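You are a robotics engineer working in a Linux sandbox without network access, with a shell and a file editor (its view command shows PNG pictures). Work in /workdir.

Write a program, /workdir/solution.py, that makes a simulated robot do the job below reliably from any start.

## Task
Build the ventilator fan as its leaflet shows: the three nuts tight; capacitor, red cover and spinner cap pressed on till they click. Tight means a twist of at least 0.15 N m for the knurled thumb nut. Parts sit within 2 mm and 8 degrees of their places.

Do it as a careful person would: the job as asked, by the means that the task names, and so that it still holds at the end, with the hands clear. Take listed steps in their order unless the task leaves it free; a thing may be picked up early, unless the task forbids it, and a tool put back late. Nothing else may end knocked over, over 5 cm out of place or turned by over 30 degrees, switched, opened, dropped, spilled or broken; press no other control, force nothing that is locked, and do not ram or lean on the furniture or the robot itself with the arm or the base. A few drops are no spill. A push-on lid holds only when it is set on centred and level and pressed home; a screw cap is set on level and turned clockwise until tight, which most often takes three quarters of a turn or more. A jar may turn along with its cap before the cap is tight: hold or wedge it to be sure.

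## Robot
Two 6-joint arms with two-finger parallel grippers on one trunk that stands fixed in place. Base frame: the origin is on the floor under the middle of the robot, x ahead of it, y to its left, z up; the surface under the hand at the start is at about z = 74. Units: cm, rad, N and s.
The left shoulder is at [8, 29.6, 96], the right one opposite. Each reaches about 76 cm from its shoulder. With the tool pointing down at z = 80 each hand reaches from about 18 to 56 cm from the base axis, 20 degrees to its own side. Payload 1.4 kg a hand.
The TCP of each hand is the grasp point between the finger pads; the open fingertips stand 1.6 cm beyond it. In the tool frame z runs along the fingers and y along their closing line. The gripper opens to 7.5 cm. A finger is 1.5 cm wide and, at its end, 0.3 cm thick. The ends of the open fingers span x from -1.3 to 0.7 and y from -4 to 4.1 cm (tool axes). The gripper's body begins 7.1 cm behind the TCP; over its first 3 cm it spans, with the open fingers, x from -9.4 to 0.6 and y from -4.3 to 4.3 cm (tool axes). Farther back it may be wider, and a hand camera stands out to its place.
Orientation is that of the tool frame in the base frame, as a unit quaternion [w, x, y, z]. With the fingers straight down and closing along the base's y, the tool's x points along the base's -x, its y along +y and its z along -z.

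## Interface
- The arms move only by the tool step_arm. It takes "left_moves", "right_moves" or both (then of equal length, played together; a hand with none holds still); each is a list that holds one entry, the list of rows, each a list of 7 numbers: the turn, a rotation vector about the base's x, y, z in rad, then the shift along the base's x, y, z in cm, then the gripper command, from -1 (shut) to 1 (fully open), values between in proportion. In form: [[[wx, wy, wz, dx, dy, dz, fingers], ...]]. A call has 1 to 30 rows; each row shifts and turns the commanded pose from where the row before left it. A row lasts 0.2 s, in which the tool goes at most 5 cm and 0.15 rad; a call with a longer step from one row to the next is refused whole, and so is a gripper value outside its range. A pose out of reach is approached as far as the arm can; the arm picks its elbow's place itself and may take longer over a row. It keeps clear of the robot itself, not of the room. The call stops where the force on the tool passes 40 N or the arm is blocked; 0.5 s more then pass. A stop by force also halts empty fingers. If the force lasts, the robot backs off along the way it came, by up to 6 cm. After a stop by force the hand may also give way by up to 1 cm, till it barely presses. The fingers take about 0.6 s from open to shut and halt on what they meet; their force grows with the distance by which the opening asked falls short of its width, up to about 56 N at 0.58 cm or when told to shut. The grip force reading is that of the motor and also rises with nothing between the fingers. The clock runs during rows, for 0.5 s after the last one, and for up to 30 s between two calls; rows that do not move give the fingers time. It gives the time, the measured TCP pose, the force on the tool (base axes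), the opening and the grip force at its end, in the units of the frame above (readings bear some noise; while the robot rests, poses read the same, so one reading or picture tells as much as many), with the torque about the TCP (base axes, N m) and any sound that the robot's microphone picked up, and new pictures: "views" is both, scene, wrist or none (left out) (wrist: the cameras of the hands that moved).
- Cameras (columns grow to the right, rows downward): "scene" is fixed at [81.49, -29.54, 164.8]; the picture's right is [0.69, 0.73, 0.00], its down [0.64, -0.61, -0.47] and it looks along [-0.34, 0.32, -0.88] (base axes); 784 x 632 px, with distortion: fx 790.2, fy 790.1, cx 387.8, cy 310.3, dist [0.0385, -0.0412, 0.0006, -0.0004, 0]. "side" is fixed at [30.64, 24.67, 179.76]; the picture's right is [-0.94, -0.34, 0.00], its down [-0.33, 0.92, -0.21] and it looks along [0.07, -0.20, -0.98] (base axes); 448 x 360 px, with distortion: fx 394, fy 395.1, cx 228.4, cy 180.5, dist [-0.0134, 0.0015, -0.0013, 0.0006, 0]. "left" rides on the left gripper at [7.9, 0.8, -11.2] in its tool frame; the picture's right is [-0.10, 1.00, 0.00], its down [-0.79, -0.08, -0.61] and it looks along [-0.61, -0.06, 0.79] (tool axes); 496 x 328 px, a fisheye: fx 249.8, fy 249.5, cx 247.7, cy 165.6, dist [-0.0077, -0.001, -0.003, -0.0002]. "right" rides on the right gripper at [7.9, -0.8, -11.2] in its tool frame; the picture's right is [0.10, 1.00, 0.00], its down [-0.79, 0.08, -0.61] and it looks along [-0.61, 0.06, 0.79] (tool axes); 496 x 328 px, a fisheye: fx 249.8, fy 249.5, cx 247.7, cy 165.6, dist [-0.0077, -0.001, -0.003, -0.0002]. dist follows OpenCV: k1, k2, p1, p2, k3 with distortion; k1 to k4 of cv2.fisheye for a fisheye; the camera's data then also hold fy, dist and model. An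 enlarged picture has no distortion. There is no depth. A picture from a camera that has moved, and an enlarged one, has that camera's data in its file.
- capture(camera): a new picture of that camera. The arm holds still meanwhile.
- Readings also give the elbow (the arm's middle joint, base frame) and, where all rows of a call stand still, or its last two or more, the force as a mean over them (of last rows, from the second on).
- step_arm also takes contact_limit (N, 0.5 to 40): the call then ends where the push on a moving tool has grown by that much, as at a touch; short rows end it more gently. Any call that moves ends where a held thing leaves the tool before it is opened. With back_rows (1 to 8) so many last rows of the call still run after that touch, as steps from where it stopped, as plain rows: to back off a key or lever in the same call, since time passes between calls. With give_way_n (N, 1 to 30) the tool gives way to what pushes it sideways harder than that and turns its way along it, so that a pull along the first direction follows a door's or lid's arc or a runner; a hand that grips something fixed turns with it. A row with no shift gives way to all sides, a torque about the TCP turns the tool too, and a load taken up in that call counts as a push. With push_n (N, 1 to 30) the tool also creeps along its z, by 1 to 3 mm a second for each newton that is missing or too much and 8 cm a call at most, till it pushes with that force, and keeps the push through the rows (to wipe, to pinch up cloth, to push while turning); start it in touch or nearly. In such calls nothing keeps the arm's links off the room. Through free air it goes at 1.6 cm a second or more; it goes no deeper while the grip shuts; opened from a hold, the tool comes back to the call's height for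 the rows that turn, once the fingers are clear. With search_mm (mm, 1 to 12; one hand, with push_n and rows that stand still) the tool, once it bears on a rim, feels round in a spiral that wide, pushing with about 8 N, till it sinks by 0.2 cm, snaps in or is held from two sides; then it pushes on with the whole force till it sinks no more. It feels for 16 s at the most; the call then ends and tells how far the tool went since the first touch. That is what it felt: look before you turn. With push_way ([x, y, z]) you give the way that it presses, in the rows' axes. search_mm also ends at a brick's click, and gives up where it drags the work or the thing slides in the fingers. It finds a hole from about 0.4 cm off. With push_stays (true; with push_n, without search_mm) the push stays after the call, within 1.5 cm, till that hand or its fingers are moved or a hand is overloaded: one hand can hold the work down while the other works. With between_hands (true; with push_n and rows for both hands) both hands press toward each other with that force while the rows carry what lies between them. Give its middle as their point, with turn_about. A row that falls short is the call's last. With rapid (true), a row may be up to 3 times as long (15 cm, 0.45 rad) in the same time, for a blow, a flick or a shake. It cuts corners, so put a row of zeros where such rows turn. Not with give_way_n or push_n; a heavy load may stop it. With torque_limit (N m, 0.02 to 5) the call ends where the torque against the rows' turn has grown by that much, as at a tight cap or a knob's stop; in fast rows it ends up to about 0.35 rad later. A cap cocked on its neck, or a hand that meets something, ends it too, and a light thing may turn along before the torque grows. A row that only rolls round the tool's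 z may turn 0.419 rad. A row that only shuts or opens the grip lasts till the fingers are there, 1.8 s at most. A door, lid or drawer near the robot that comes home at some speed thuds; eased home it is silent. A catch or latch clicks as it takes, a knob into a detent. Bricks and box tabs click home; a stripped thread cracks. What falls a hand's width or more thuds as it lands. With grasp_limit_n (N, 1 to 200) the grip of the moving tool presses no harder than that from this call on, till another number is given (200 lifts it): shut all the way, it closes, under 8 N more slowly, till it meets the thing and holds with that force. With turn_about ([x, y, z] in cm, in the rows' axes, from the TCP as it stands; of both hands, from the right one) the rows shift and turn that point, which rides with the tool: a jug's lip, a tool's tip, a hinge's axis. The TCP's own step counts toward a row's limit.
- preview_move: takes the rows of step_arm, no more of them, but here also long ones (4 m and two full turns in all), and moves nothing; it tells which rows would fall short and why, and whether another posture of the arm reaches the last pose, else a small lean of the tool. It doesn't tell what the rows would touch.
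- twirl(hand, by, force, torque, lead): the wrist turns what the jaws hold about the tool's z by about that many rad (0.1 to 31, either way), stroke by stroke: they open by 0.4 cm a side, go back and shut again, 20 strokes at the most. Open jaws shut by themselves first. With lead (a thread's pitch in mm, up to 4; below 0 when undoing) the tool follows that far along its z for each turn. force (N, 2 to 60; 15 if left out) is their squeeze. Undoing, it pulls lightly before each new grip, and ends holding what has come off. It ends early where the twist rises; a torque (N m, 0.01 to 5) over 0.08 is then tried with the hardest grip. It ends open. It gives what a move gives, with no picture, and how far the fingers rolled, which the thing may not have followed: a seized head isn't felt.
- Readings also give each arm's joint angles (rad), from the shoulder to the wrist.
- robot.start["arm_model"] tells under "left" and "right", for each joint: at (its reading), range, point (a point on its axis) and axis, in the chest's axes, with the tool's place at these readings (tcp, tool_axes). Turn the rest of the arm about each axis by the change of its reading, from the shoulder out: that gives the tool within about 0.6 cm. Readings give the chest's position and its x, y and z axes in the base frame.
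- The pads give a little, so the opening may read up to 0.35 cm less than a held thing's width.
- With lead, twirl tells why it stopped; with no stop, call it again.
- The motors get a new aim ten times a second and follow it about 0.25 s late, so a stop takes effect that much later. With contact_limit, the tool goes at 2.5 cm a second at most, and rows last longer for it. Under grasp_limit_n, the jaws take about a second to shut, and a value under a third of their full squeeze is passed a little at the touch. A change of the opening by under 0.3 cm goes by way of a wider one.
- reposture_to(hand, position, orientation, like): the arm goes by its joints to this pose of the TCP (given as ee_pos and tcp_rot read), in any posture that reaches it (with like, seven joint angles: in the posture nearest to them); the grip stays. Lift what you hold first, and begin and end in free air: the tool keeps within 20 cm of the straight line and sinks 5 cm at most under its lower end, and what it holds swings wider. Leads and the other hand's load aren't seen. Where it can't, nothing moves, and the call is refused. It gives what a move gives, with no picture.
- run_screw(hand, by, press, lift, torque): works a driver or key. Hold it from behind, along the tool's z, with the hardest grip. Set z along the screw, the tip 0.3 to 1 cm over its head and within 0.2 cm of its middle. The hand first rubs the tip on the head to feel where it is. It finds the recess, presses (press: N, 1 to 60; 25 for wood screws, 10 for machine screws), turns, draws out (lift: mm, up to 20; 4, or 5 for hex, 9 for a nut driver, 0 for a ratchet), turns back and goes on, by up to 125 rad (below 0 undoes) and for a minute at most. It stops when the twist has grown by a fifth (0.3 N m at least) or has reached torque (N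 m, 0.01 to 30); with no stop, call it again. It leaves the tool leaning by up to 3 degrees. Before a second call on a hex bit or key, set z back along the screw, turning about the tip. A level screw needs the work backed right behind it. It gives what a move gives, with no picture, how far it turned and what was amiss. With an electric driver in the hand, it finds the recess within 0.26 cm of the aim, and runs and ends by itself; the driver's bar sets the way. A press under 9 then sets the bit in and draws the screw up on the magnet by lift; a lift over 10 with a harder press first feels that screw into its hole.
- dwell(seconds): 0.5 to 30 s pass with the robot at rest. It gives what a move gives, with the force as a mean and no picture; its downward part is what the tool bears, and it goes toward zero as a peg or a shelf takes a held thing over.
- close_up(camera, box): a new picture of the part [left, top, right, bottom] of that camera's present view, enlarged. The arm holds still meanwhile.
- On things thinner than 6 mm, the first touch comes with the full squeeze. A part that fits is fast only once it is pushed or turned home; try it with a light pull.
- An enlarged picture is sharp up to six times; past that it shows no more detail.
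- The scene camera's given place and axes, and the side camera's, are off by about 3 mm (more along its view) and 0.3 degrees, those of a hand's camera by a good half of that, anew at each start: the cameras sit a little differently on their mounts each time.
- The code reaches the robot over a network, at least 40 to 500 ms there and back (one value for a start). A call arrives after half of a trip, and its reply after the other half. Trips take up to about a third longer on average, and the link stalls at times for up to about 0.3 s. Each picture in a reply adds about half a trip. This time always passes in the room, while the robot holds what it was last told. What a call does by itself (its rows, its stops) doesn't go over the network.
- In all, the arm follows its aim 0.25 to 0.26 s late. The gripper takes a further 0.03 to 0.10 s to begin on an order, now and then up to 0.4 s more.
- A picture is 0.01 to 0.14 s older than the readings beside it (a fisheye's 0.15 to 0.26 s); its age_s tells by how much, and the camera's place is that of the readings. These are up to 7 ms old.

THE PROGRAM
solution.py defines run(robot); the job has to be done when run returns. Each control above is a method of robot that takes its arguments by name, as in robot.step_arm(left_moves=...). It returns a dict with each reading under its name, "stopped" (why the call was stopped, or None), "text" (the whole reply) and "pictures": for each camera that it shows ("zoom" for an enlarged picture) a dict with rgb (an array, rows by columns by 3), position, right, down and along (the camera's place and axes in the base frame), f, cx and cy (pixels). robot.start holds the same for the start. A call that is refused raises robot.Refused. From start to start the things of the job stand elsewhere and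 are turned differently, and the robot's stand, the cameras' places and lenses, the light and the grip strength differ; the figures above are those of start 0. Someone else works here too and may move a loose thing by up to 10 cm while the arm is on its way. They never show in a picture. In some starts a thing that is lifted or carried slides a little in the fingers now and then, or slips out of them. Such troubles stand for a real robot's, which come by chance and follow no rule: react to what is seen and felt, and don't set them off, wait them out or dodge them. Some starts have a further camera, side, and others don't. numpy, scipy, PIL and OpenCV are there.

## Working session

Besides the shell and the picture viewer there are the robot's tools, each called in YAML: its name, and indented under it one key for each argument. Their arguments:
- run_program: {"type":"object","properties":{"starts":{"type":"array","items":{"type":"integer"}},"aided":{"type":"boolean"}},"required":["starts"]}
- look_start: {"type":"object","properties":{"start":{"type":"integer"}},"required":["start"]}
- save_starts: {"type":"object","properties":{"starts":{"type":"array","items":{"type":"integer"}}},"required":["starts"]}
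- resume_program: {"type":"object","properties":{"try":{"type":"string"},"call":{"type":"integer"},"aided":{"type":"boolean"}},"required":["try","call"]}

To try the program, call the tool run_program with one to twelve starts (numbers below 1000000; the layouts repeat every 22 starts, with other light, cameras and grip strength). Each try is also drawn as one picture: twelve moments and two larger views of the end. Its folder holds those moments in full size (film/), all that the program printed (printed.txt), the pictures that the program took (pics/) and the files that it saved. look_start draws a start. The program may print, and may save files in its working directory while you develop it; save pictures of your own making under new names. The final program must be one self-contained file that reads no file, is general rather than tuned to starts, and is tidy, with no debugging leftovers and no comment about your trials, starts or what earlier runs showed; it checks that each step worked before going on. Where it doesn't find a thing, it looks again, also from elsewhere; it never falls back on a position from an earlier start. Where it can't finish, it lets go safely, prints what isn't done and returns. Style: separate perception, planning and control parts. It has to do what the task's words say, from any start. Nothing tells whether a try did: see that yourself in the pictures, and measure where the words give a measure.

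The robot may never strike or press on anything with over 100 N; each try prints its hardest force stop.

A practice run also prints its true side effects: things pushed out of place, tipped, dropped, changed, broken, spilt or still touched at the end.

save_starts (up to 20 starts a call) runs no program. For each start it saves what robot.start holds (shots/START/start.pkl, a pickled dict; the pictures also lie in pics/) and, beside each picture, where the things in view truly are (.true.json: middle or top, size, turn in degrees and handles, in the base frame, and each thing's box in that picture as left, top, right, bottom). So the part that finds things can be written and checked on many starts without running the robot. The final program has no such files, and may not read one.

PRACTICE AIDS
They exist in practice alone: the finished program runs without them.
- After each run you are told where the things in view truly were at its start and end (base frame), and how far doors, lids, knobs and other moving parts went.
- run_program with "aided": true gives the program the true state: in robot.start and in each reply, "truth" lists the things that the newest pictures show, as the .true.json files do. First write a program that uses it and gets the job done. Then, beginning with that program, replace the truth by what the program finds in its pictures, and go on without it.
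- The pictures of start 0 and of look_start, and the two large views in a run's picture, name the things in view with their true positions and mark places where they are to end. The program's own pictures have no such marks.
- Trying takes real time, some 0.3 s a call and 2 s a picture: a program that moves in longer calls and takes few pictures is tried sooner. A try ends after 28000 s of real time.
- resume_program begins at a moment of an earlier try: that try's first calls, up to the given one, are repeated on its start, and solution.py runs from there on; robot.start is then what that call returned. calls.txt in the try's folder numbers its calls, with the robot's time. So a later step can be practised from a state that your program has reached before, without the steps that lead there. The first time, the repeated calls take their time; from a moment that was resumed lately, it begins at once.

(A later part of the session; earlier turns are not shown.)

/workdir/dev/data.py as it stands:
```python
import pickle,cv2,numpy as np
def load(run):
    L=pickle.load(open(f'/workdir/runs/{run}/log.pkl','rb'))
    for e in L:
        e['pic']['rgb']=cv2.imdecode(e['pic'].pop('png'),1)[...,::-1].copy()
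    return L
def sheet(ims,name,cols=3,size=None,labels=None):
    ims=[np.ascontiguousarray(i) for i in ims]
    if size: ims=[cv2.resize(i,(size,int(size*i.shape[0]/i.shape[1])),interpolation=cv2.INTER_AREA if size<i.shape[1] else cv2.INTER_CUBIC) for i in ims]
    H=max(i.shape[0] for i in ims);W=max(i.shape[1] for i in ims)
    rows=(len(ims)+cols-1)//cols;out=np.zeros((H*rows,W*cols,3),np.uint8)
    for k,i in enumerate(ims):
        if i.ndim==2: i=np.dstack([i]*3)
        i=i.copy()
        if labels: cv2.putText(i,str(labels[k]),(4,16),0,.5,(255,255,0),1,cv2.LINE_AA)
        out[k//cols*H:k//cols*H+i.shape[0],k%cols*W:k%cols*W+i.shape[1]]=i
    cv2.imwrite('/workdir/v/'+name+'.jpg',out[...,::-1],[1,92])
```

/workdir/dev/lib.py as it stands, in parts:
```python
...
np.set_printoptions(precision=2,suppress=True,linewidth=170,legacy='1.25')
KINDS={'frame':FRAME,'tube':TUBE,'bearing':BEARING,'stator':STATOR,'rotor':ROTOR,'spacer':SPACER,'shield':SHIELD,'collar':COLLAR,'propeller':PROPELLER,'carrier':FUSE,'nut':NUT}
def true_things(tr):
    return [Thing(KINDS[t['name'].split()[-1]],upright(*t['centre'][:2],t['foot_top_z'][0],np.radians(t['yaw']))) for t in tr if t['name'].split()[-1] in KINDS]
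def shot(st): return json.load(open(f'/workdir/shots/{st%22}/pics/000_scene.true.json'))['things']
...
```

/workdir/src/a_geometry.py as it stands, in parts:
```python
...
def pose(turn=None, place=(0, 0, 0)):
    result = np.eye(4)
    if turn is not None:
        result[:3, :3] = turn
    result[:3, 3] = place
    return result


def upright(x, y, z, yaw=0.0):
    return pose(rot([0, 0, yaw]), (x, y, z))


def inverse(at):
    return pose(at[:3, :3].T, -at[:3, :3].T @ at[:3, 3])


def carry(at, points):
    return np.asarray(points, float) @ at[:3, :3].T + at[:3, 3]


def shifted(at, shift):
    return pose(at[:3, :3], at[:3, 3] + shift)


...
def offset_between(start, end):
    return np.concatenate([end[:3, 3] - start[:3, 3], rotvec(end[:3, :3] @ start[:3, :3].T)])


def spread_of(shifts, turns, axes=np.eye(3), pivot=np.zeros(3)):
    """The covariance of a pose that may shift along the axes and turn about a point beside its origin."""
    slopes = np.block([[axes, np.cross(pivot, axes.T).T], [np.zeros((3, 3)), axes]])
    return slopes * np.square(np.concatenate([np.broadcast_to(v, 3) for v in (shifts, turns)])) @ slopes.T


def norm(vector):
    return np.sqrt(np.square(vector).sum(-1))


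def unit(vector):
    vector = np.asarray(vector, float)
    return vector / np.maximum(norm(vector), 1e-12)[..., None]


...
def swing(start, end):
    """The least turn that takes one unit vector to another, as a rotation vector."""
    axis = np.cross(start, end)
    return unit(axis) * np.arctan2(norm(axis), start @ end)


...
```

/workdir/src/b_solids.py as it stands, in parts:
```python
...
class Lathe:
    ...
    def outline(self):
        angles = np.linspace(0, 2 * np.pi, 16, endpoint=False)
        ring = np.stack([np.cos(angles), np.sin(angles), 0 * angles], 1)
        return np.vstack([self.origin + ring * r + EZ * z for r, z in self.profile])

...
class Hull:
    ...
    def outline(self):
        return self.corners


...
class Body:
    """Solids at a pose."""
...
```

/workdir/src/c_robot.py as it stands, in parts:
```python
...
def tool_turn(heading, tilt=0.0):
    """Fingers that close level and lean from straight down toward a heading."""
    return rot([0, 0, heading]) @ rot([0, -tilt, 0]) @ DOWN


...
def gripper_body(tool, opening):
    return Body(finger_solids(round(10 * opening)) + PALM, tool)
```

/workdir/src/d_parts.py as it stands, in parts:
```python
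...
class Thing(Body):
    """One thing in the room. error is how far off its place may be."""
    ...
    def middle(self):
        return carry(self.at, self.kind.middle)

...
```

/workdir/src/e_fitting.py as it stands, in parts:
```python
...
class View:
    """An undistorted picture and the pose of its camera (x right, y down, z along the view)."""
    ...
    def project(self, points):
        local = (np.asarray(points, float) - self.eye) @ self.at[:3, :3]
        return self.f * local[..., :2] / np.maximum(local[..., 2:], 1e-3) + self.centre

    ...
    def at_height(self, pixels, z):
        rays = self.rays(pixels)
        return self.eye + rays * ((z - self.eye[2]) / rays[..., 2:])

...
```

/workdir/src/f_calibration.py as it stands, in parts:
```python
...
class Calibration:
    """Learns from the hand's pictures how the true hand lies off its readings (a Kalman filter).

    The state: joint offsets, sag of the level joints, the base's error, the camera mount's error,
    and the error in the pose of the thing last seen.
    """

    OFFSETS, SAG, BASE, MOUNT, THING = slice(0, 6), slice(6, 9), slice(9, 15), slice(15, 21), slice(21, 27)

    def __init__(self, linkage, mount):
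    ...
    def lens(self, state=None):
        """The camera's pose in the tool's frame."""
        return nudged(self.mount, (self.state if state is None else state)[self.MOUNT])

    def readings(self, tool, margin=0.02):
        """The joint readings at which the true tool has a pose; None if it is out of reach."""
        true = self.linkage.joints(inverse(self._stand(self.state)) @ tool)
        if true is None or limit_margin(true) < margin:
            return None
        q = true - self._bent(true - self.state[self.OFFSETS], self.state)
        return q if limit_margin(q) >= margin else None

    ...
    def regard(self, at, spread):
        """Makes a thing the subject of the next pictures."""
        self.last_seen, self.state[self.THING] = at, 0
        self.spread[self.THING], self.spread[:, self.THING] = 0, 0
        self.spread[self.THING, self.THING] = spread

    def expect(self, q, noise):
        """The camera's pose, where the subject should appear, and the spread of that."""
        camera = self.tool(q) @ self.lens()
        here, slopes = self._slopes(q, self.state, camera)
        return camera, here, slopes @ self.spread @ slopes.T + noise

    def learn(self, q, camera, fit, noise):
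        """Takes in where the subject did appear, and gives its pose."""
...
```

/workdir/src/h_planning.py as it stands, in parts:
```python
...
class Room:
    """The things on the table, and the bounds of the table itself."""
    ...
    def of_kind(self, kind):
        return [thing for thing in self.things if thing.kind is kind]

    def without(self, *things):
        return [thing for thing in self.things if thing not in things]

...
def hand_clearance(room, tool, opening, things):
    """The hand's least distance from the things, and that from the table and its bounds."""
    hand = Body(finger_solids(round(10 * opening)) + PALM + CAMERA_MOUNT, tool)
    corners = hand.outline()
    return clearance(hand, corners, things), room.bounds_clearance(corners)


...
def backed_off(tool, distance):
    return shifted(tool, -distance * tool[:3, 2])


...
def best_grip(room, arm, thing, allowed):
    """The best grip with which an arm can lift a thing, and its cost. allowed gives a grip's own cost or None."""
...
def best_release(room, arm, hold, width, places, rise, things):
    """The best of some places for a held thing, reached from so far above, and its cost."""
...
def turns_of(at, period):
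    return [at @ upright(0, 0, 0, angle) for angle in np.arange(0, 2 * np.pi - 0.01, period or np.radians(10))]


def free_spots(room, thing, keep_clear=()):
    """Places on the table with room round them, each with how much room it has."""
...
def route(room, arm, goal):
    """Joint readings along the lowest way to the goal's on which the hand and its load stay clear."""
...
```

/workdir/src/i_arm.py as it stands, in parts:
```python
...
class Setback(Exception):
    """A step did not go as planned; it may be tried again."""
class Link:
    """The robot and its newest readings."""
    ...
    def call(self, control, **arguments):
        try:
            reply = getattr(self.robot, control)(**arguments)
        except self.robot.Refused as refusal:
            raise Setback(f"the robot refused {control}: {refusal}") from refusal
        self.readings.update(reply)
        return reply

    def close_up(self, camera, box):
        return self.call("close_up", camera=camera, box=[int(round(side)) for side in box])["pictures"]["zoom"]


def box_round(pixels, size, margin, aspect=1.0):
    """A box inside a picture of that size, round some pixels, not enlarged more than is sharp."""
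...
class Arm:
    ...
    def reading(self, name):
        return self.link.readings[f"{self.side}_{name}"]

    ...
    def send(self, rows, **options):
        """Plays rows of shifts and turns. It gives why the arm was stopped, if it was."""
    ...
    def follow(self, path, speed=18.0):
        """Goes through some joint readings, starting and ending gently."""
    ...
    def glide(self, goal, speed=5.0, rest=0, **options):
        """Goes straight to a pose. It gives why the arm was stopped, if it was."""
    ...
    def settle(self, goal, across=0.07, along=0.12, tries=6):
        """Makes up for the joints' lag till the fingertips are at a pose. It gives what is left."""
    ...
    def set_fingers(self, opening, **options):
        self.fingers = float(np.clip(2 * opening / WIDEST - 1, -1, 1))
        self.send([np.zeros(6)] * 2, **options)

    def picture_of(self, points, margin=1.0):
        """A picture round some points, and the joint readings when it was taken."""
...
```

```bash
cd /workdir; cat >> src/f_calibration.py <<'EOF'
def resting_spread(thing):
    """How a thing at rest may lie off its pose."""
    error, spin = thing.error, 0.3 * thing.error if thing.kind.period else 1e-3
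    if thing.tilt < 0.1:
        return spread_of([error, error, 0.06], [0.002, 0.002, spin / max(1, thing.kind.radius / 2)])
    pivot = thing.middle - thing.at[:3, 3]
    if abs(thing.tilt - np.pi / 2) < 0.1:
        return spread_of([error, error, 0.08], [0.02, 0.02, 0.15], pivot=pivot)
    return spread_of([error, error, 0.25], 0.2, pivot=pivot)


def model_noise(thing, eye):
    """The error that a model's own flaws leave in a fitted pose."""
    sight = thing.middle - eye
    flaw = 0.015 / max(thing.kind.radius, thing.kind.height / 3)
    return spread_of([0.02, 0.02, flaw * norm(sight)], flaw, rot(swing(EZ, unit(sight))), thing.middle - thing.at[:3, 3])


def locate(calibration, shot, thing, opening, others, again=False):
    """Corrects a thing's pose, and the calibration, from a hand's picture. It tells whether the thing is there."""
    picture, q = shot
    if not again:
        calibration.regard(thing.at, resting_spread(thing))
    noise = model_noise(thing, picture["position"]) + again * spread_of(0.06, 0.002)
    camera, expected, spread = calibration.expect(q, noise)
    others = [gripper_body(calibration.tool(q), opening), *others]
    fit = search_pose([View(picture, camera)], Body(thing.solids, expected), spread, others)
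    offset = offset_between(expected, fit.at)
    if fit.score < 0.3 or fit.share < 0.2 or offset @ np.linalg.solve(spread, offset) > 40:
        return False
    thing.at, thing.error = calibration.learn(q, camera, fit, noise), 0.25
    return True


def locate_held(calibration, shot, thing, hold, opening, others):
    """The tool's pose in the frame of the thing that it holds; None if the picture does not show it."""
    picture, q = shot
    tool = calibration.tool(q)
    expected = tool @ inverse(hold)
    pinch = carry(tool, EZ) - expected[:3, 3]
    spread = spread_of([0.15, 0.1, 0.15], [0.01, 0.06, 0.01], tool[:3, :3], pinch)
    fit = search_pose([View(picture, tool @ calibration.lens())], Body(thing.solids, expected), spread,
                      [gripper_body(tool, opening), *others])
    return inverse(fit.at) @ tool if fit.score > 0.25 else None


EOF
cat > src/j_job.py <<'EOF'
# ======================================================================================
# Control: the job
# ======================================================================================

PARKED = {"left": np.array([0.0, -0.45, 1.9, 1.5, 1.571, 0]), "right": np.array([0.6, -0.45, 1.9, 1.5, 1.571, 0])}


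class Step:
    """A part's place on the frame. mouth is its height when it first meets what guides it in."""

    def __init__(self, kind, place, mouth, period=0.0, lean=0.0, short=0.0, on_shaft=False, clicks=False):
        self.kind, self.place, self.lead = kind, pose(None, place), mouth - place[2]
        self.period, self.lean, self.short, self.on_shaft, self.clicks = period, lean, short, on_shaft, clicks
        self.thing = None


def leaflet():
    return [
        Step(CAPACITOR, (*CLIP, 0.4), 1.77, clicks=True),
        Step(FUSE, (*HOLDER, 0.6), 1.35, np.pi),
        Step(COVER, (*HOLDER, 0.4), 2.6, np.pi, clicks=True),
        *(Step(TUBE, (*stud, 1.1), 6.6) for stud in STUDS),
        Step(BEARING, (0, 0, 0.9), 1.43, short=0.35),
        Step(STATOR, (0, 0, 1.35), 2.5),
        Step(ROTOR, (0, 0, 0.6), 3.65, lean=0.8),
        Step(SPACER, (0, 0, 4.3), 10.6, short=0.3, on_shaft=True),
        Step(BEARING, (0, 0, 5.3), 10.6, on_shaft=True),
        Step(SHIELD, (0, 0, 3.85), 9.0, 2 * np.pi / 3),
        *(Step(NUT, (*stud, 5.45), 6.6) for stud in STUDS),
        Step(COLLAR, (0, 0, 7.2), 10.6, on_shaft=True),
        Step(PROPELLER, (0, 0, 8.1), 10.6, on_shaft=True),
        Step(CAP, (0, 0, 10.3), 10.6, on_shaft=True, clicks=True),
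    ]


class Job:
    def __init__(self, robot):
        self.link = Link(robot)
        self.arms = [Arm(self.link, side) for side in SIDES]
        self.room, self.steps = Room(), leaflet()

    @property
    def frame(self):
        return self.room.of_kind(FRAME)[0]

    # ---- Moving about

    def park(self, arm):
        if np.abs(arm.q - PARKED[arm.side]).max() > 0.1:
            arm.follow(route(self.room, arm, PARKED[arm.side]))

    def travel(self, arm, tool):
        for other in self.arms:
            if other is not arm:
                self.park(other)
        goal = arm.calibration.readings(tool, 0)
        if goal is None:
            raise Setback(f"the {arm.side} arm cannot reach that far")
        arm.follow(route(self.room, arm, goal))

    # ---- Looking with a hand

    def in_view(self, arm, *besides):
        if arm.load:
            arm.load.at = arm.tool @ inverse(arm.hold)
        return [thing for thing in self.room.without(*besides) if norm(thing.middle - arm.tool[:3, 3]) < 30]

    def look_at(self, arm, thing, again=False):
        shot = arm.picture_of(thing.outline(), 0.5 + 2 * thing.error)
        return locate(arm.calibration, shot, thing, arm.opening, self.in_view(arm, thing), again)

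    def look_at_load(self, arm):
        others = self.in_view(arm, arm.load)
        hold = locate_held(arm.calibration, arm.picture_of(arm.load.outline(), 0.6), arm.load, arm.hold, arm.opening, others)
        if hold is None:
            raise Setback(f"the {arm.load.kind.name} does not lie right in the fingers")
        arm.hold = hold

    def calibrate(self, arm):
        """Looks at the frame from several sides."""
        way = self.frame.middle - arm.linkage.base
        bearing, seen = np.arctan2(way[1], way[0]), 0
        for swerve, tilt, distance in ((0, 0.1, 32), (1.1, 0, 28), (-1.1, 0, 28), (0, 0.6, 30)):
            for pull in range(0, 30, 2):
                turn = tool_turn(bearing + swerve, tilt)
                tool = pose(turn, self.frame.at[:3, 3] - turn @ ([-0.35 * distance, 0, 0.94 * distance] + arm.calibration.lens()[:3, 3]))
                tool = shifted(tool, -pull * unit(way * [1, 1, 0]) + EZ * max(0, 89 - tool[2, 3]))
                if arm.calibration.readings(tool, 0.08) is not None:
                    self.travel(arm, tool)
                    self.frame.error = 0.4 if seen else 1.5
                    seen += self.look_at(arm, self.frame, again=seen > 0)
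                    break
        if not seen:
            raise Setback("the hand does not see the frame")

    # ---- Taking and putting down

    def take(self, arm, thing, allowed):
        """Looks at a thing from near by, grips it and lifts it."""
        for _ in range(3):
            grip, _ = best_grip(self.room, arm, thing, allowed)
            if grip is None:
                raise Setback(f"no grip on the {thing.kind.name}")
            back = 2.5
            while back < 12 and hand_clearance(self.room, backed_off(grip.tool, back), 0, [thing])[0] < 1.2:
                back += 0.5
            arm.fingers = 2 * grip.opening / WIDEST - 1
            self.travel(arm, backed_off(grip.tool, back))
            if not self.look_at(arm, thing):
                raise Setback(f"the {thing.kind.name} is not where it was")
            grip, _ = best_grip(self.room, arm, thing, allowed)
            if grip and norm(offset_between(arm.tool, backed_off(grip.tool, back)) * [1, 1, 1, 5, 5, 5]) < 2:
                break
        else:
            raise Setback(f"no steady grip on the {thing.kind.name}")
        arm.fingers = 2 * grip.opening / WIDEST - 1
        arm.settle(backed_off(grip.tool, back - 0.8), 0.15, 0.3, 2)
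        arm.glide(backed_off(grip.tool, 0.6))
        arm.settle(grip.tool, 0.08, 0.08)
        tool = arm.tool
        arm.set_fingers(0)
        if abs(arm.opening - grip.width + 0.1) > 0.35:
            arm.set_fingers(grip.opening)
            arm.glide(backed_off(grip.tool, back))
            raise Setback(f"the fingers missed the {thing.kind.name}")
        arm.load, arm.hold = thing, inverse(grip.start) @ tool
        arm.hold[:3, 3] -= arm.hold[:3, 1] * (arm.hold[:3, 1] @ arm.hold[:3, 3])
        arm.glide(shifted(tool, 1.5 * EZ), rest=1)
        self.look_at_load(arm)

    def let_go(self, arm, spare=0.7):
        thing, tool = arm.load, arm.tool
        thing.at, arm.load = tool @ inverse(arm.hold), None
        arm.set_fingers(arm.opening + spare)
        back = 1.5
        while back < 9 and hand_clearance(self.room, backed_off(tool, back), 0, [thing])[0] < 1.0:
            back += 0.5
        arm.glide(backed_off(tool, back), rest=1)

    def put_down(self, arm, place):
        thing = arm.load
        self.travel(arm, shifted(place @ arm.hold, 1.5 * EZ))
        self.look_at_load(arm)
        arm.glide(shifted(place @ arm.hold, 0.5 * EZ))
        arm.settle(shifted(place @ arm.hold, -0.05 * EZ), 0.2, 0.12, 3)
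        self.let_go(arm, 1.0)
        thing.at, thing.error = place, 0.25
        if not self.look_at(arm, thing):
            raise Setback(f"the {thing.kind.name} did not stay where it was put")

    def lean_cost(self, step):
        return lambda grip: abs(grip.lean) if -0.01 < grip.lean < step.lean + 0.01 else None

    def bring_near(self, thing):
        arm = min(self.arms, key=lambda arm: norm(thing.middle - arm.linkage.base))
        self.take(arm, thing, lambda grip: abs(grip.lean))
        spots = sorted(free_spots(self.room, thing), key=lambda spot: abs(norm(spot[0] - arm.linkage.base[:2]) - 36) * 0.1 - min(spot[1], 5) + 0.05 * norm(spot[0] - self.frame.middle[:2]))
        for spot, _ in spots[:20]:
            place, _ = best_release(self.room, arm, arm.hold, arm.opening, turns_of(upright(*spot, TABLE), 0), 1.5, self.room.without(thing))
            if place is not None:
                return self.put_down(arm, place)
        raise Setback("no free spot")

    def fetch(self, step):
        """Gets a part into a hand in a way that suits its place."""
        fitted = [other.thing for other in self.steps]
        for _ in range(4):
            loose = [thing for thing in self.room.of_kind(step.kind) if thing not in fitted]
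            options = [(best_grip(self.room, arm, thing, self.lean_cost(step))[1], arm, thing) for arm in self.arms for thing in loose]
            cost, arm, thing = min(options, key=lambda option: option[0])
            if np.isfinite(cost):
                self.take(arm, thing, self.lean_cost(step))
                return arm
            self.bring_near(loose[0])
        raise Setback("cannot fetch")

    def line_up(self, arm, step):
        """Brings the held part just over its place. It gives that place in the frame's own axes."""
        thing = arm.load
        places = [shifted(self.frame.at @ at, step.short * EZ) for at in turns_of(step.place, step.period)]
        place, _ = best_release(self.room, arm, arm.hold, arm.opening, places, step.lead + 1.5, self.room.without(thing))
        if place is None:
            raise Setback(f"no way to set the {thing.kind.name} in")
        place = inverse(self.frame.at) @ shifted(place, -step.short * EZ)
        self.travel(arm, shifted(self.frame.at @ place @ arm.hold, (step.lead + 1.5) * EZ))
        for height in (0.6, 0.25):
            self.look_at_load(arm)
            if not self.look_at(arm, self.frame):
                raise Setback("the frame is not where it was")
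            arm.settle(shifted(self.frame.at @ place @ arm.hold, (step.lead + height) * EZ), 0.07, 0.15)
        return place


EOF
cat > dev/trace.py <<'EOF'
# dev only: tracing and recording
import pickle,time,os,json
np.set_printoptions(precision=2,suppress=True,linewidth=220,legacy='1.25')
_log=open('trace.txt','w');_depth=[0];_link=[None];_fits=open('fits.pkl','wb');_n=[0]
def say(*a):
    t=_link[0].readings['t'] if _link[0] else 0
    print('%d %.0f'%(_n[0],t),' '*_depth[0]+' '.join(str(x) for x in a),file=_log,flush=True)
def _fmt(x):
    if isinstance(x,Thing): return '%s%s'%(x.kind.name.split()[-1],np.round(x.at[:3,3],1))+(' T%d'%np.degrees(x.tilt) if x.tilt>.1 else '')
    if isinstance(x,Arm): return x.side[0].upper()
    if isinstance(x,np.ndarray): return str(x[:3,3] if x.shape==(4,4) else x) if x.size<=16 else '..'
    if type(x).__name__=='Step': return 'step:'+x.kind.name
    if isinstance(x,(float,np.floating)): return '%.2f'%x
    if isinstance(x,(int,str,bool,np.bool_)) or x is None: return str(x)
    return ''
def traced(owner,name,enter=True):
    f=getattr(owner,name)
    def g(self,*a,**k):
        if enter: say(name,*map(_fmt,a))
        _depth[0]+=1
        try: r=f(self,*a,**k)
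        except Setback as e:
            if not getattr(e,'said',0): say('SETBACK',e);e.said=1
            raise
        finally: _depth[0]-=1
        if not enter: say(name,*map(_fmt,a),'->',_fmt(r))
        return r
    setattr(owner,name,g)
_call=Link.call;_rec=open('replies.pkl','wb')
def _recorded(self,control,**k):
    _link[0]=self;r=_call(self,control,**k);_n[0]+=1
    pickle.dump((control,k,{**r,'pictures':{c:{a:b for a,b in p.items() if a!='rgb'} for c,p in r.get('pictures',{}).items()}}),_rec);_rec.flush()
    extra=[l for l in r['text'].split('\n') if not l.startswith(('t:','left','right','chest'))] if control not in('close_up','capture') else []
    if extra or r.get('stopped'): say('!!',control,r.get('stopped'),*extra)
    return r
Link.call=_recorded
_search=search_pose
def search_pose(views,body,spread,others=(),*a,**k):
    f=_search(views,body,spread,others,*a,**k);d=offset_between(body.at,f.at)
    name=[v.name for v in globals().values() if isinstance(v,Kind) and v.solids is body.solids]
    say('fit',*name,'s%.2f sh%.2f'%(f.score,f.share),'d',d[:3],np.round(np.degrees(d[3:]),1),'chi%.0f'%(d@np.linalg.solve(spread,d)))
    nm=lambda o:o.kind.name if isinstance(o,Thing) else round(20*o.solids[1].corners[:,1].min())
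    pickle.dump(dict(n=_n[0],name=name,cam=views[0].at,f=views[0].f,c=views[0].centre,prior=body.at,spread=spread,at=f.at,score=f.score,others=[(nm(o),o.at) for o in others]),_fits);_fits.flush()
    return f
for _m in 'calibrate take put_down bring_near fetch line_up let_go'.split(): traced(Job,_m)
traced(Arm,'settle',False)
EOF
cat > dev/exp.py <<'EOF'
KINDS={'frame':FRAME,'tube':TUBE,'bearing':BEARING,'stator':STATOR,'rotor':ROTOR,'spacer':SPACER,'shield':SHIELD,'collar':COLLAR,'propeller':PROPELLER,'carrier':FUSE,'nut':NUT}
def truth(job,kind,near):
    r=job.link.call('capture',camera='scene') if 0 else job.link.readings
    c=[t for t in r.get('truth',[]) if KINDS.get(t['name'].split()[-1]) is kind]
    if c:
        t=min(c,key=lambda t:norm(np.array(t['centre'])-near));say('TRUE',kind.name,t['centre'],t['foot_top_z'],t['yaw'],'tilt',t['tilt'])
def run(robot):
    job=Job(robot);room=job.room;room.left=50
    room.things=[Thing(KINDS[t['name'].split()[-1]],upright(*t['centre'][:2],t['foot_top_z'][0],np.radians(t['yaw']))) for t in robot.start['truth']]
    sc=View(pickle.load(open('/workdir/shots/0/start.pkl','rb'))['pictures']['scene'])
    room.things+=[Thing(BOARD,upright(52.3,26,74)),Thing(CAPACITOR,upright(*sc.at_height([473,112],76.5)[:2],74)),Thing(CAP,upright(*sc.at_height([631,233],75)[:2],74)),Thing(COVER,upright(*sc.at_height([175,422],75.6)[:2],74,0))]
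    cover=room.things[-1];v=View(job.link.close_up('scene',[110,370,241,475]))
    cover.at=max((_search([v],Body(COVER.solids,cover.at@upright(0,0,0,a)),spread_of([.4,.4,.05],[.003,.003,.2])) for a in np.arange(10)*.314),key=lambda f:f.score).at
    L,R=job.arms
    for arm in job.arms: job.calibrate(arm)
    job.take(L,job.frame,lambda g:abs(g.lean) if g.lean>-.01 else None)
    job.put_down(L,upright(36.5,-.2,74,-np.pi/2));truth(job,FRAME,0)
    for step in job.steps[:int(os.environ.get('N',12))]:
        try:
            arm=job.fetch(step);thing=arm.load;place=job.line_up(arm,step)
            goal=lambda h:shifted(job.frame.at@place@arm.hold,h*EZ)
            def state(tag): say(tag,'part in frame',carry(inverse(job.frame.at),(arm.tool@inverse(arm.hold))[:3,3])-place[:3,3],'F',arm.reading('ft_force'),'w',arm.opening)
            state('over');h=step.lead
            while h>step.short-.29:
                h=max(h-(.5 if h>step.lead-.9 or h<1.6 else 1.5),step.short-.3);arm.glide(goal(h),2);state('h=%.1f'%h)
                if (arm.tool@inverse(arm.hold))[2,3]-74-place[2,3]>max(h,step.short)+.45:
                    arm.send([np.zeros(6)]*3,push_n=8,search_mm=4,push_way=[0,0,-1]);state('searched');h=min(h,(arm.tool@inverse(arm.hold))[2,3]-74-place[2,3])
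            job.look_at_load(arm);state('seen')
            if step.clicks:
                for F in (10,25): arm.send([np.zeros(6)]*8,push_n=F);state('push%d'%F)
                job.look_at_load(arm);state('seen')
            job.let_go(arm);step.thing=thing;thing.at=job.frame.at@place
            shot=arm.picture_of(thing.outline(),.6);truth(job,step.kind,thing.middle)
            f=search_pose([View(shot[0],arm.calibration.tool(shot[1])@arm.calibration.lens())],thing,spread_of([.05,.05,.3],[.02,.02,.02]),[gripper_body(arm.tool,arm.opening)]+job.in_view(arm,thing))
        except Setback as e:
            print(e);break
    for arm in job.arms: job.park(arm)
EOF
cat > build.sh <<'EOF'
#!/bin/bash
# usage: build.sh [extra dev files...]
cd /workdir; cat src/*.py "$@" | python -c "import sys;print(sys.stdin.read().rstrip())" > solution.py; python -m py_compile solution.py && wc -l solution.py
EOF
chmod +x build.sh; ./build.sh dev/trace.py dev/exp.py
cat > /tmp/t.py <<'EOF'
exec(open('/workdir/dev/lib.py').read())
class Rb: pass
rb=Rb();rb.start=pickle.load(open('/workdir/shots/0/start.pkl','rb'));job=Job(rb);job.room.things=true_things(shot(0))+[Thing(BOARD,upright(52.3,26,74))];job.room.left=50
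for th in job.room.things[:-1]:
    t0=time.time();arm=min(job.arms,key=lambda arm: norm(th.middle - arm.linkage.base));g,c=best_grip(job.room,arm,th,lambda g:abs(g.lean));t1=time.time()
    if g: p=route(job.room,arm,arm.calibration.readings(backed_off(g.tool,4)))
    print(th.kind.name,arm.side,g and (np.degrees(g.lean).round(),g.opening,g.hold[:3,3],arm.calibration.readings(g.tool)),'%.2f %.2f %.2f'%(c,t1-t0,time.time()-t1))
for a in job.arms: print(a.linkage.tool(PARKED[a.side]))
EOF
OPENBLAS_NUM_THREADS=1 python /tmp/t.py
```

```text
1466 solution.py
frame left (5.0, 7.5, array([-0.05, -0.04,  2.54]), array([ 0.54,  1.18,  0.78,  1.06,  1.55, -0.25])) 0.16 0.17 0.07
tube left (0.0, 2.8, array([0. , 0. , 3.1]), array([ 0.17,  0.78,  1.51,  0.83,  1.57, -0.07])) 0.02 0.20 0.01
tube left (0.0, 2.8, array([0. , 0. , 3.1]), array([-0.3 ,  0.59,  1.91,  0.62,  1.57,  0.03])) 0.01 0.22 0.01
tube left (5.0, 2.8, array([ 0.02, -0.06,  3.14]), array([-0.18,  1.11,  0.9 ,  1.01,  1.58,  0.05])) 0.10 0.18 0.01
bearing left (0.0, 4.0, array([0. , 0. , 1.8]), array([ 0.95,  0.72,  1.74,  0.66,  1.57, -0.12])) 0.03 0.22 0.02
bearing left (0.0, 4.0, array([0. , 0. , 1.8]), array([-0.27,  0.85,  1.47,  0.78,  1.57, -0.03])) 0.01 0.20 0.01
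stator right (0.0, 7.5, array([0. , 0. , 3.1]), array([-0.15,  0.63,  1.83,  0.65,  1.57,  0.04])) 0.01 0.20 0.02
rotor left (35.0, 2.18, array([0.  , 0.4 , 8.64]), array([-0.09,  1.09,  0.79,  0.61,  1.55, -0.03])) 0.63 0.15 0.02
nylon spacer left (0.0, 3.1, array([0.  , 0.  , 1.85]), array([ 0.58,  0.77,  1.63,  0.71,  1.57, -0.16])) 0.04 0.22 0.02
end shield right (5.0, 4.76, array([-0.  , -0.1 ,  3.44]), array([0.22, 1.11, 0.89, 1.02, 1.58, 0.06])) 0.11 0.16 0.02
collar left (0.0, 3.4000000000000004, array([0. , 0. , 1.8]), array([ 0.45,  0.65,  1.88,  0.59,  1.57, -0.3 ])) 0.07 0.22 0.02
propeller left (40.0, 4.6, array([-0.49, -0.58,  2.95]), array([ 0.39,  1.26,  0.71,  0.44,  1.41, -0.2 ])) 0.82 0.09 0.03
fuse carrier right (0.0, 4.0, array([0. , 0. , 2.5]), array([ 0.56,  0.78,  1.59,  0.75,  1.57, -0.21])) 0.05 0.03 0.02
nut left (10.0, 3.8000000000000003, array([ 0.19, -0.03,  2.13]), array([0.21, 1.11, 0.87, 0.95, 1.62, 0.31])) 1.03 0.39 0.02
nut left (0.0, 3.8000000000000003, array([0.  , 0.  , 2.05]), array([-0.24,  0.86,  1.46,  0.8 ,  1.57,  1.47])) 0.37 0.36 0.02
nut left (40.0, 3.8000000000000003, array([-0.55,  0.46,  2.05]), array([0.15, 1.21, 0.87, 0.33, 1.59, 0.02])) 0.71 0.07 0.03
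[[ -0.98  -0.     0.19  20.37]
 [  0.     1.     0.    29.99]
 [ -0.19   0.    -0.98 104.25]
 [  0.     0.     0.     1.  ]]
[[ -0.81  -0.56   0.16  17.86]
 [ -0.55   0.83   0.11 -21.9 ]
 [ -0.19  -0.    -0.98 104.25]
 [  0.     0.     0.     1.  ]]
```

```bash
cd /workdir; python - <<'EOF'
s=open('dev/exp.py').read()
s=s.replace("v=View(job.link.close_up('scene',[110,370,241,475]))","job.park(job.arms[1]);s2=View(robot.start['pictures']['scene']);v=View(job.link.close_up('scene',box_round(s2.project(cover.outline()),s2.size,20,784/632)))")
open('dev/exp.py','w').write(s)
EOF
./build.sh dev/trace.py dev/exp.py
```

```text
1466 solution.py
```

run_program:
  starts: [0,22]
  aided: true

```text
start 0: the program ran to its end; ended at 312 s after 161 calls; force stops 1, the hardest at 40 N; side effects: none; picture: runs/008_start0/film.png
truly, at the start (base frame, cm): ventilator frame middle [48.7, 5.4, 77.3], turned -85.0 degrees; long distance tube middle [44.1, 23.8, 77.2], turned 116.0 degrees; long distance tube middle [36.3, 39.3, 76.0], turned 39.0 degrees; long distance tube middle [53.5, 38.4, 76.0], turned -97.0 degrees; red-sealed bearing middle [26.8, 1.8, 74.4], turned -151.0 degrees; red-sealed bearing middle [43.9, 40.8, 74.4], turned -86.0 degrees; small wound stator middle [38.9, -34.7, 75.9], turned -81.0 degrees; cage rotor middle [67.2, 35.0, 79.0], turned 93.0 degrees; nylon spacer middle [37.4, 10.4, 74.5], turned -52.0 degrees; three-eared end shield middle [53.1, -19.2, 75.4], turned -81.0 degrees; shaft collar middle [35.9, 16.8, 74.4], turned -13.0 degrees; fan propeller middle [64.9, 3.5, 75.1], turned -87.0 degrees; porcelain fuse carrier middle [38.4, -10.8, 75.0], turned 134.0 degrees; knurled thumb nut middle [55.5, 19.2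, 75.9], turned -164.0 degrees; knurled thumb nut middle [49.4, 36.1, 74.7], turned -12.0 degrees; knurled thumb nut middle [69.1, 20.6, 74.7], turned 33.0 degrees
truly, at the end (base frame, cm): ventilator frame middle [36.6, -0.1, 77.3], turned -90.0 degrees; long distance tube middle [44.1, 23.8, 77.2], turned 116.0 degrees; long distance tube middle [36.3, 39.3, 76.0], turned 39.0 degrees; long distance tube middle [53.5, 38.4, 76.0], turned -97.0 degrees; red-sealed bearing middle [26.8, 1.8, 74.4], turned -151.0 degrees; red-sealed bearing middle [43.9, 40.8, 74.4], turned -86.0 degrees; small wound stator middle [38.9, -34.7, 75.9], turned -81.0 degrees; cage rotor middle [67.2, 35.0, 79.0], turned 93.0 degrees; nylon spacer middle [37.4, 10.4, 74.5], turned -52.0 degrees; three-eared end shield middle [53.1, -19.2, 75.4], turned -81.0 degrees; shaft collar middle [35.9, 16.8, 74.4], turned -13.0 degrees; fan propeller middle [64.9, 3.5, 75.1], turned -87.0 degrees; porcelain fuse carrier middle [31.4, -6.0, 76.1], turned -90.0 degrees; knurled thumb nut middle [55.5, 19.2, 75.9], turned -164.0 degrees; knurled thumb nut middle [49.4, 36.1, 74.7], turned -12.0 degrees; knurled thumb nut middle [69.1, 20.6, 74.7], turned 33.0 degrees
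the tube is not where it was

start 22: the program ran to its end; ended at 519 s after 324 calls; force stops 0; side effects: none; picture: runs/008_start22/film.png
truly, at the start (base frame, cm): ventilator frame middle [48.7, 5.4, 77.3], turned -85.0 degrees; long distance tube middle [44.1, 23.8, 77.2], turned 116.0 degrees; long distance tube middle [36.3, 39.3, 76.0], turned 39.0 degrees; long distance tube middle [53.5, 38.4, 76.0], turned -97.0 degrees; red-sealed bearing middle [26.8, 1.8, 74.4], turned -151.0 degrees; red-sealed bearing middle [43.9, 40.8, 74.4], turned -86.0 degrees; small wound stator middle [38.9, -34.7, 75.9], turned -81.0 degrees; cage rotor middle [67.2, 35.0, 79.0], turned 93.0 degrees; nylon spacer middle [37.4, 10.4, 74.5], turned -52.0 degrees; three-eared end shield middle [53.1, -19.2, 75.4], turned -81.0 degrees; shaft collar middle [35.9, 16.8, 74.4], turned -13.0 degrees; fan propeller middle [64.9, 3.5, 75.1], turned -87.0 degrees; porcelain fuse carrier middle [38.4, -10.8, 75.0], turned 134.0 degrees; knurled thumb nut middle [55.5, 19.2, 75.9], turned -164.0 degrees; knurled thumb nut middle [49.4, 36.1, 74.7], turned -12.0 degrees; knurled thumb nut middle [69.1, 20.6, 74.7], turned 33.0 degrees
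truly, at the end (base frame, cm): ventilator frame middle [36.5, -0.1, 77.3], turned -89.0 degrees; long distance tube middle [39.0, -4.3, 77.4], turned -121.0 degrees; long distance tube middle [31.7, -0.2, 77.4], turned -56.0 degrees; long distance tube middle [38.8, 4.1, 77.4], turned 105.0 degrees; red-sealed bearing middle [26.8, 1.8, 74.4], turned -151.0 degrees; red-sealed bearing middle [36.5, -0.1, 75.6], turned -149.0 degrees; small wound stator middle [36.5, -0.1, 77.5], turned -8.0 degrees; cage rotor middle [67.2, 35.0, 79.0], turned 93.0 degrees; nylon spacer middle [37.4, 10.4, 74.5], turned -52.0 degrees; three-eared end shield middle [53.1, -19.2, 75.4], turned -81.0 degrees; shaft collar middle [35.9, 16.8, 74.4], turned -13.0 degrees; fan propeller middle [64.9, 3.5, 75.1], turned -87.0 degrees; porcelain fuse carrier middle [31.4, -6.0, 76.1], turned -89.0 degrees; knurled thumb nut middle [55.5, 19.2, 75.9], turned -164.0 degrees; knurled thumb nut middle [51.8, 41.4, 74.7], turned -13.0 degrees; knurled thumb nut middle [69.1, 20.6, 74.7], turned 33.0 degrees
the rotor is not where it was
```

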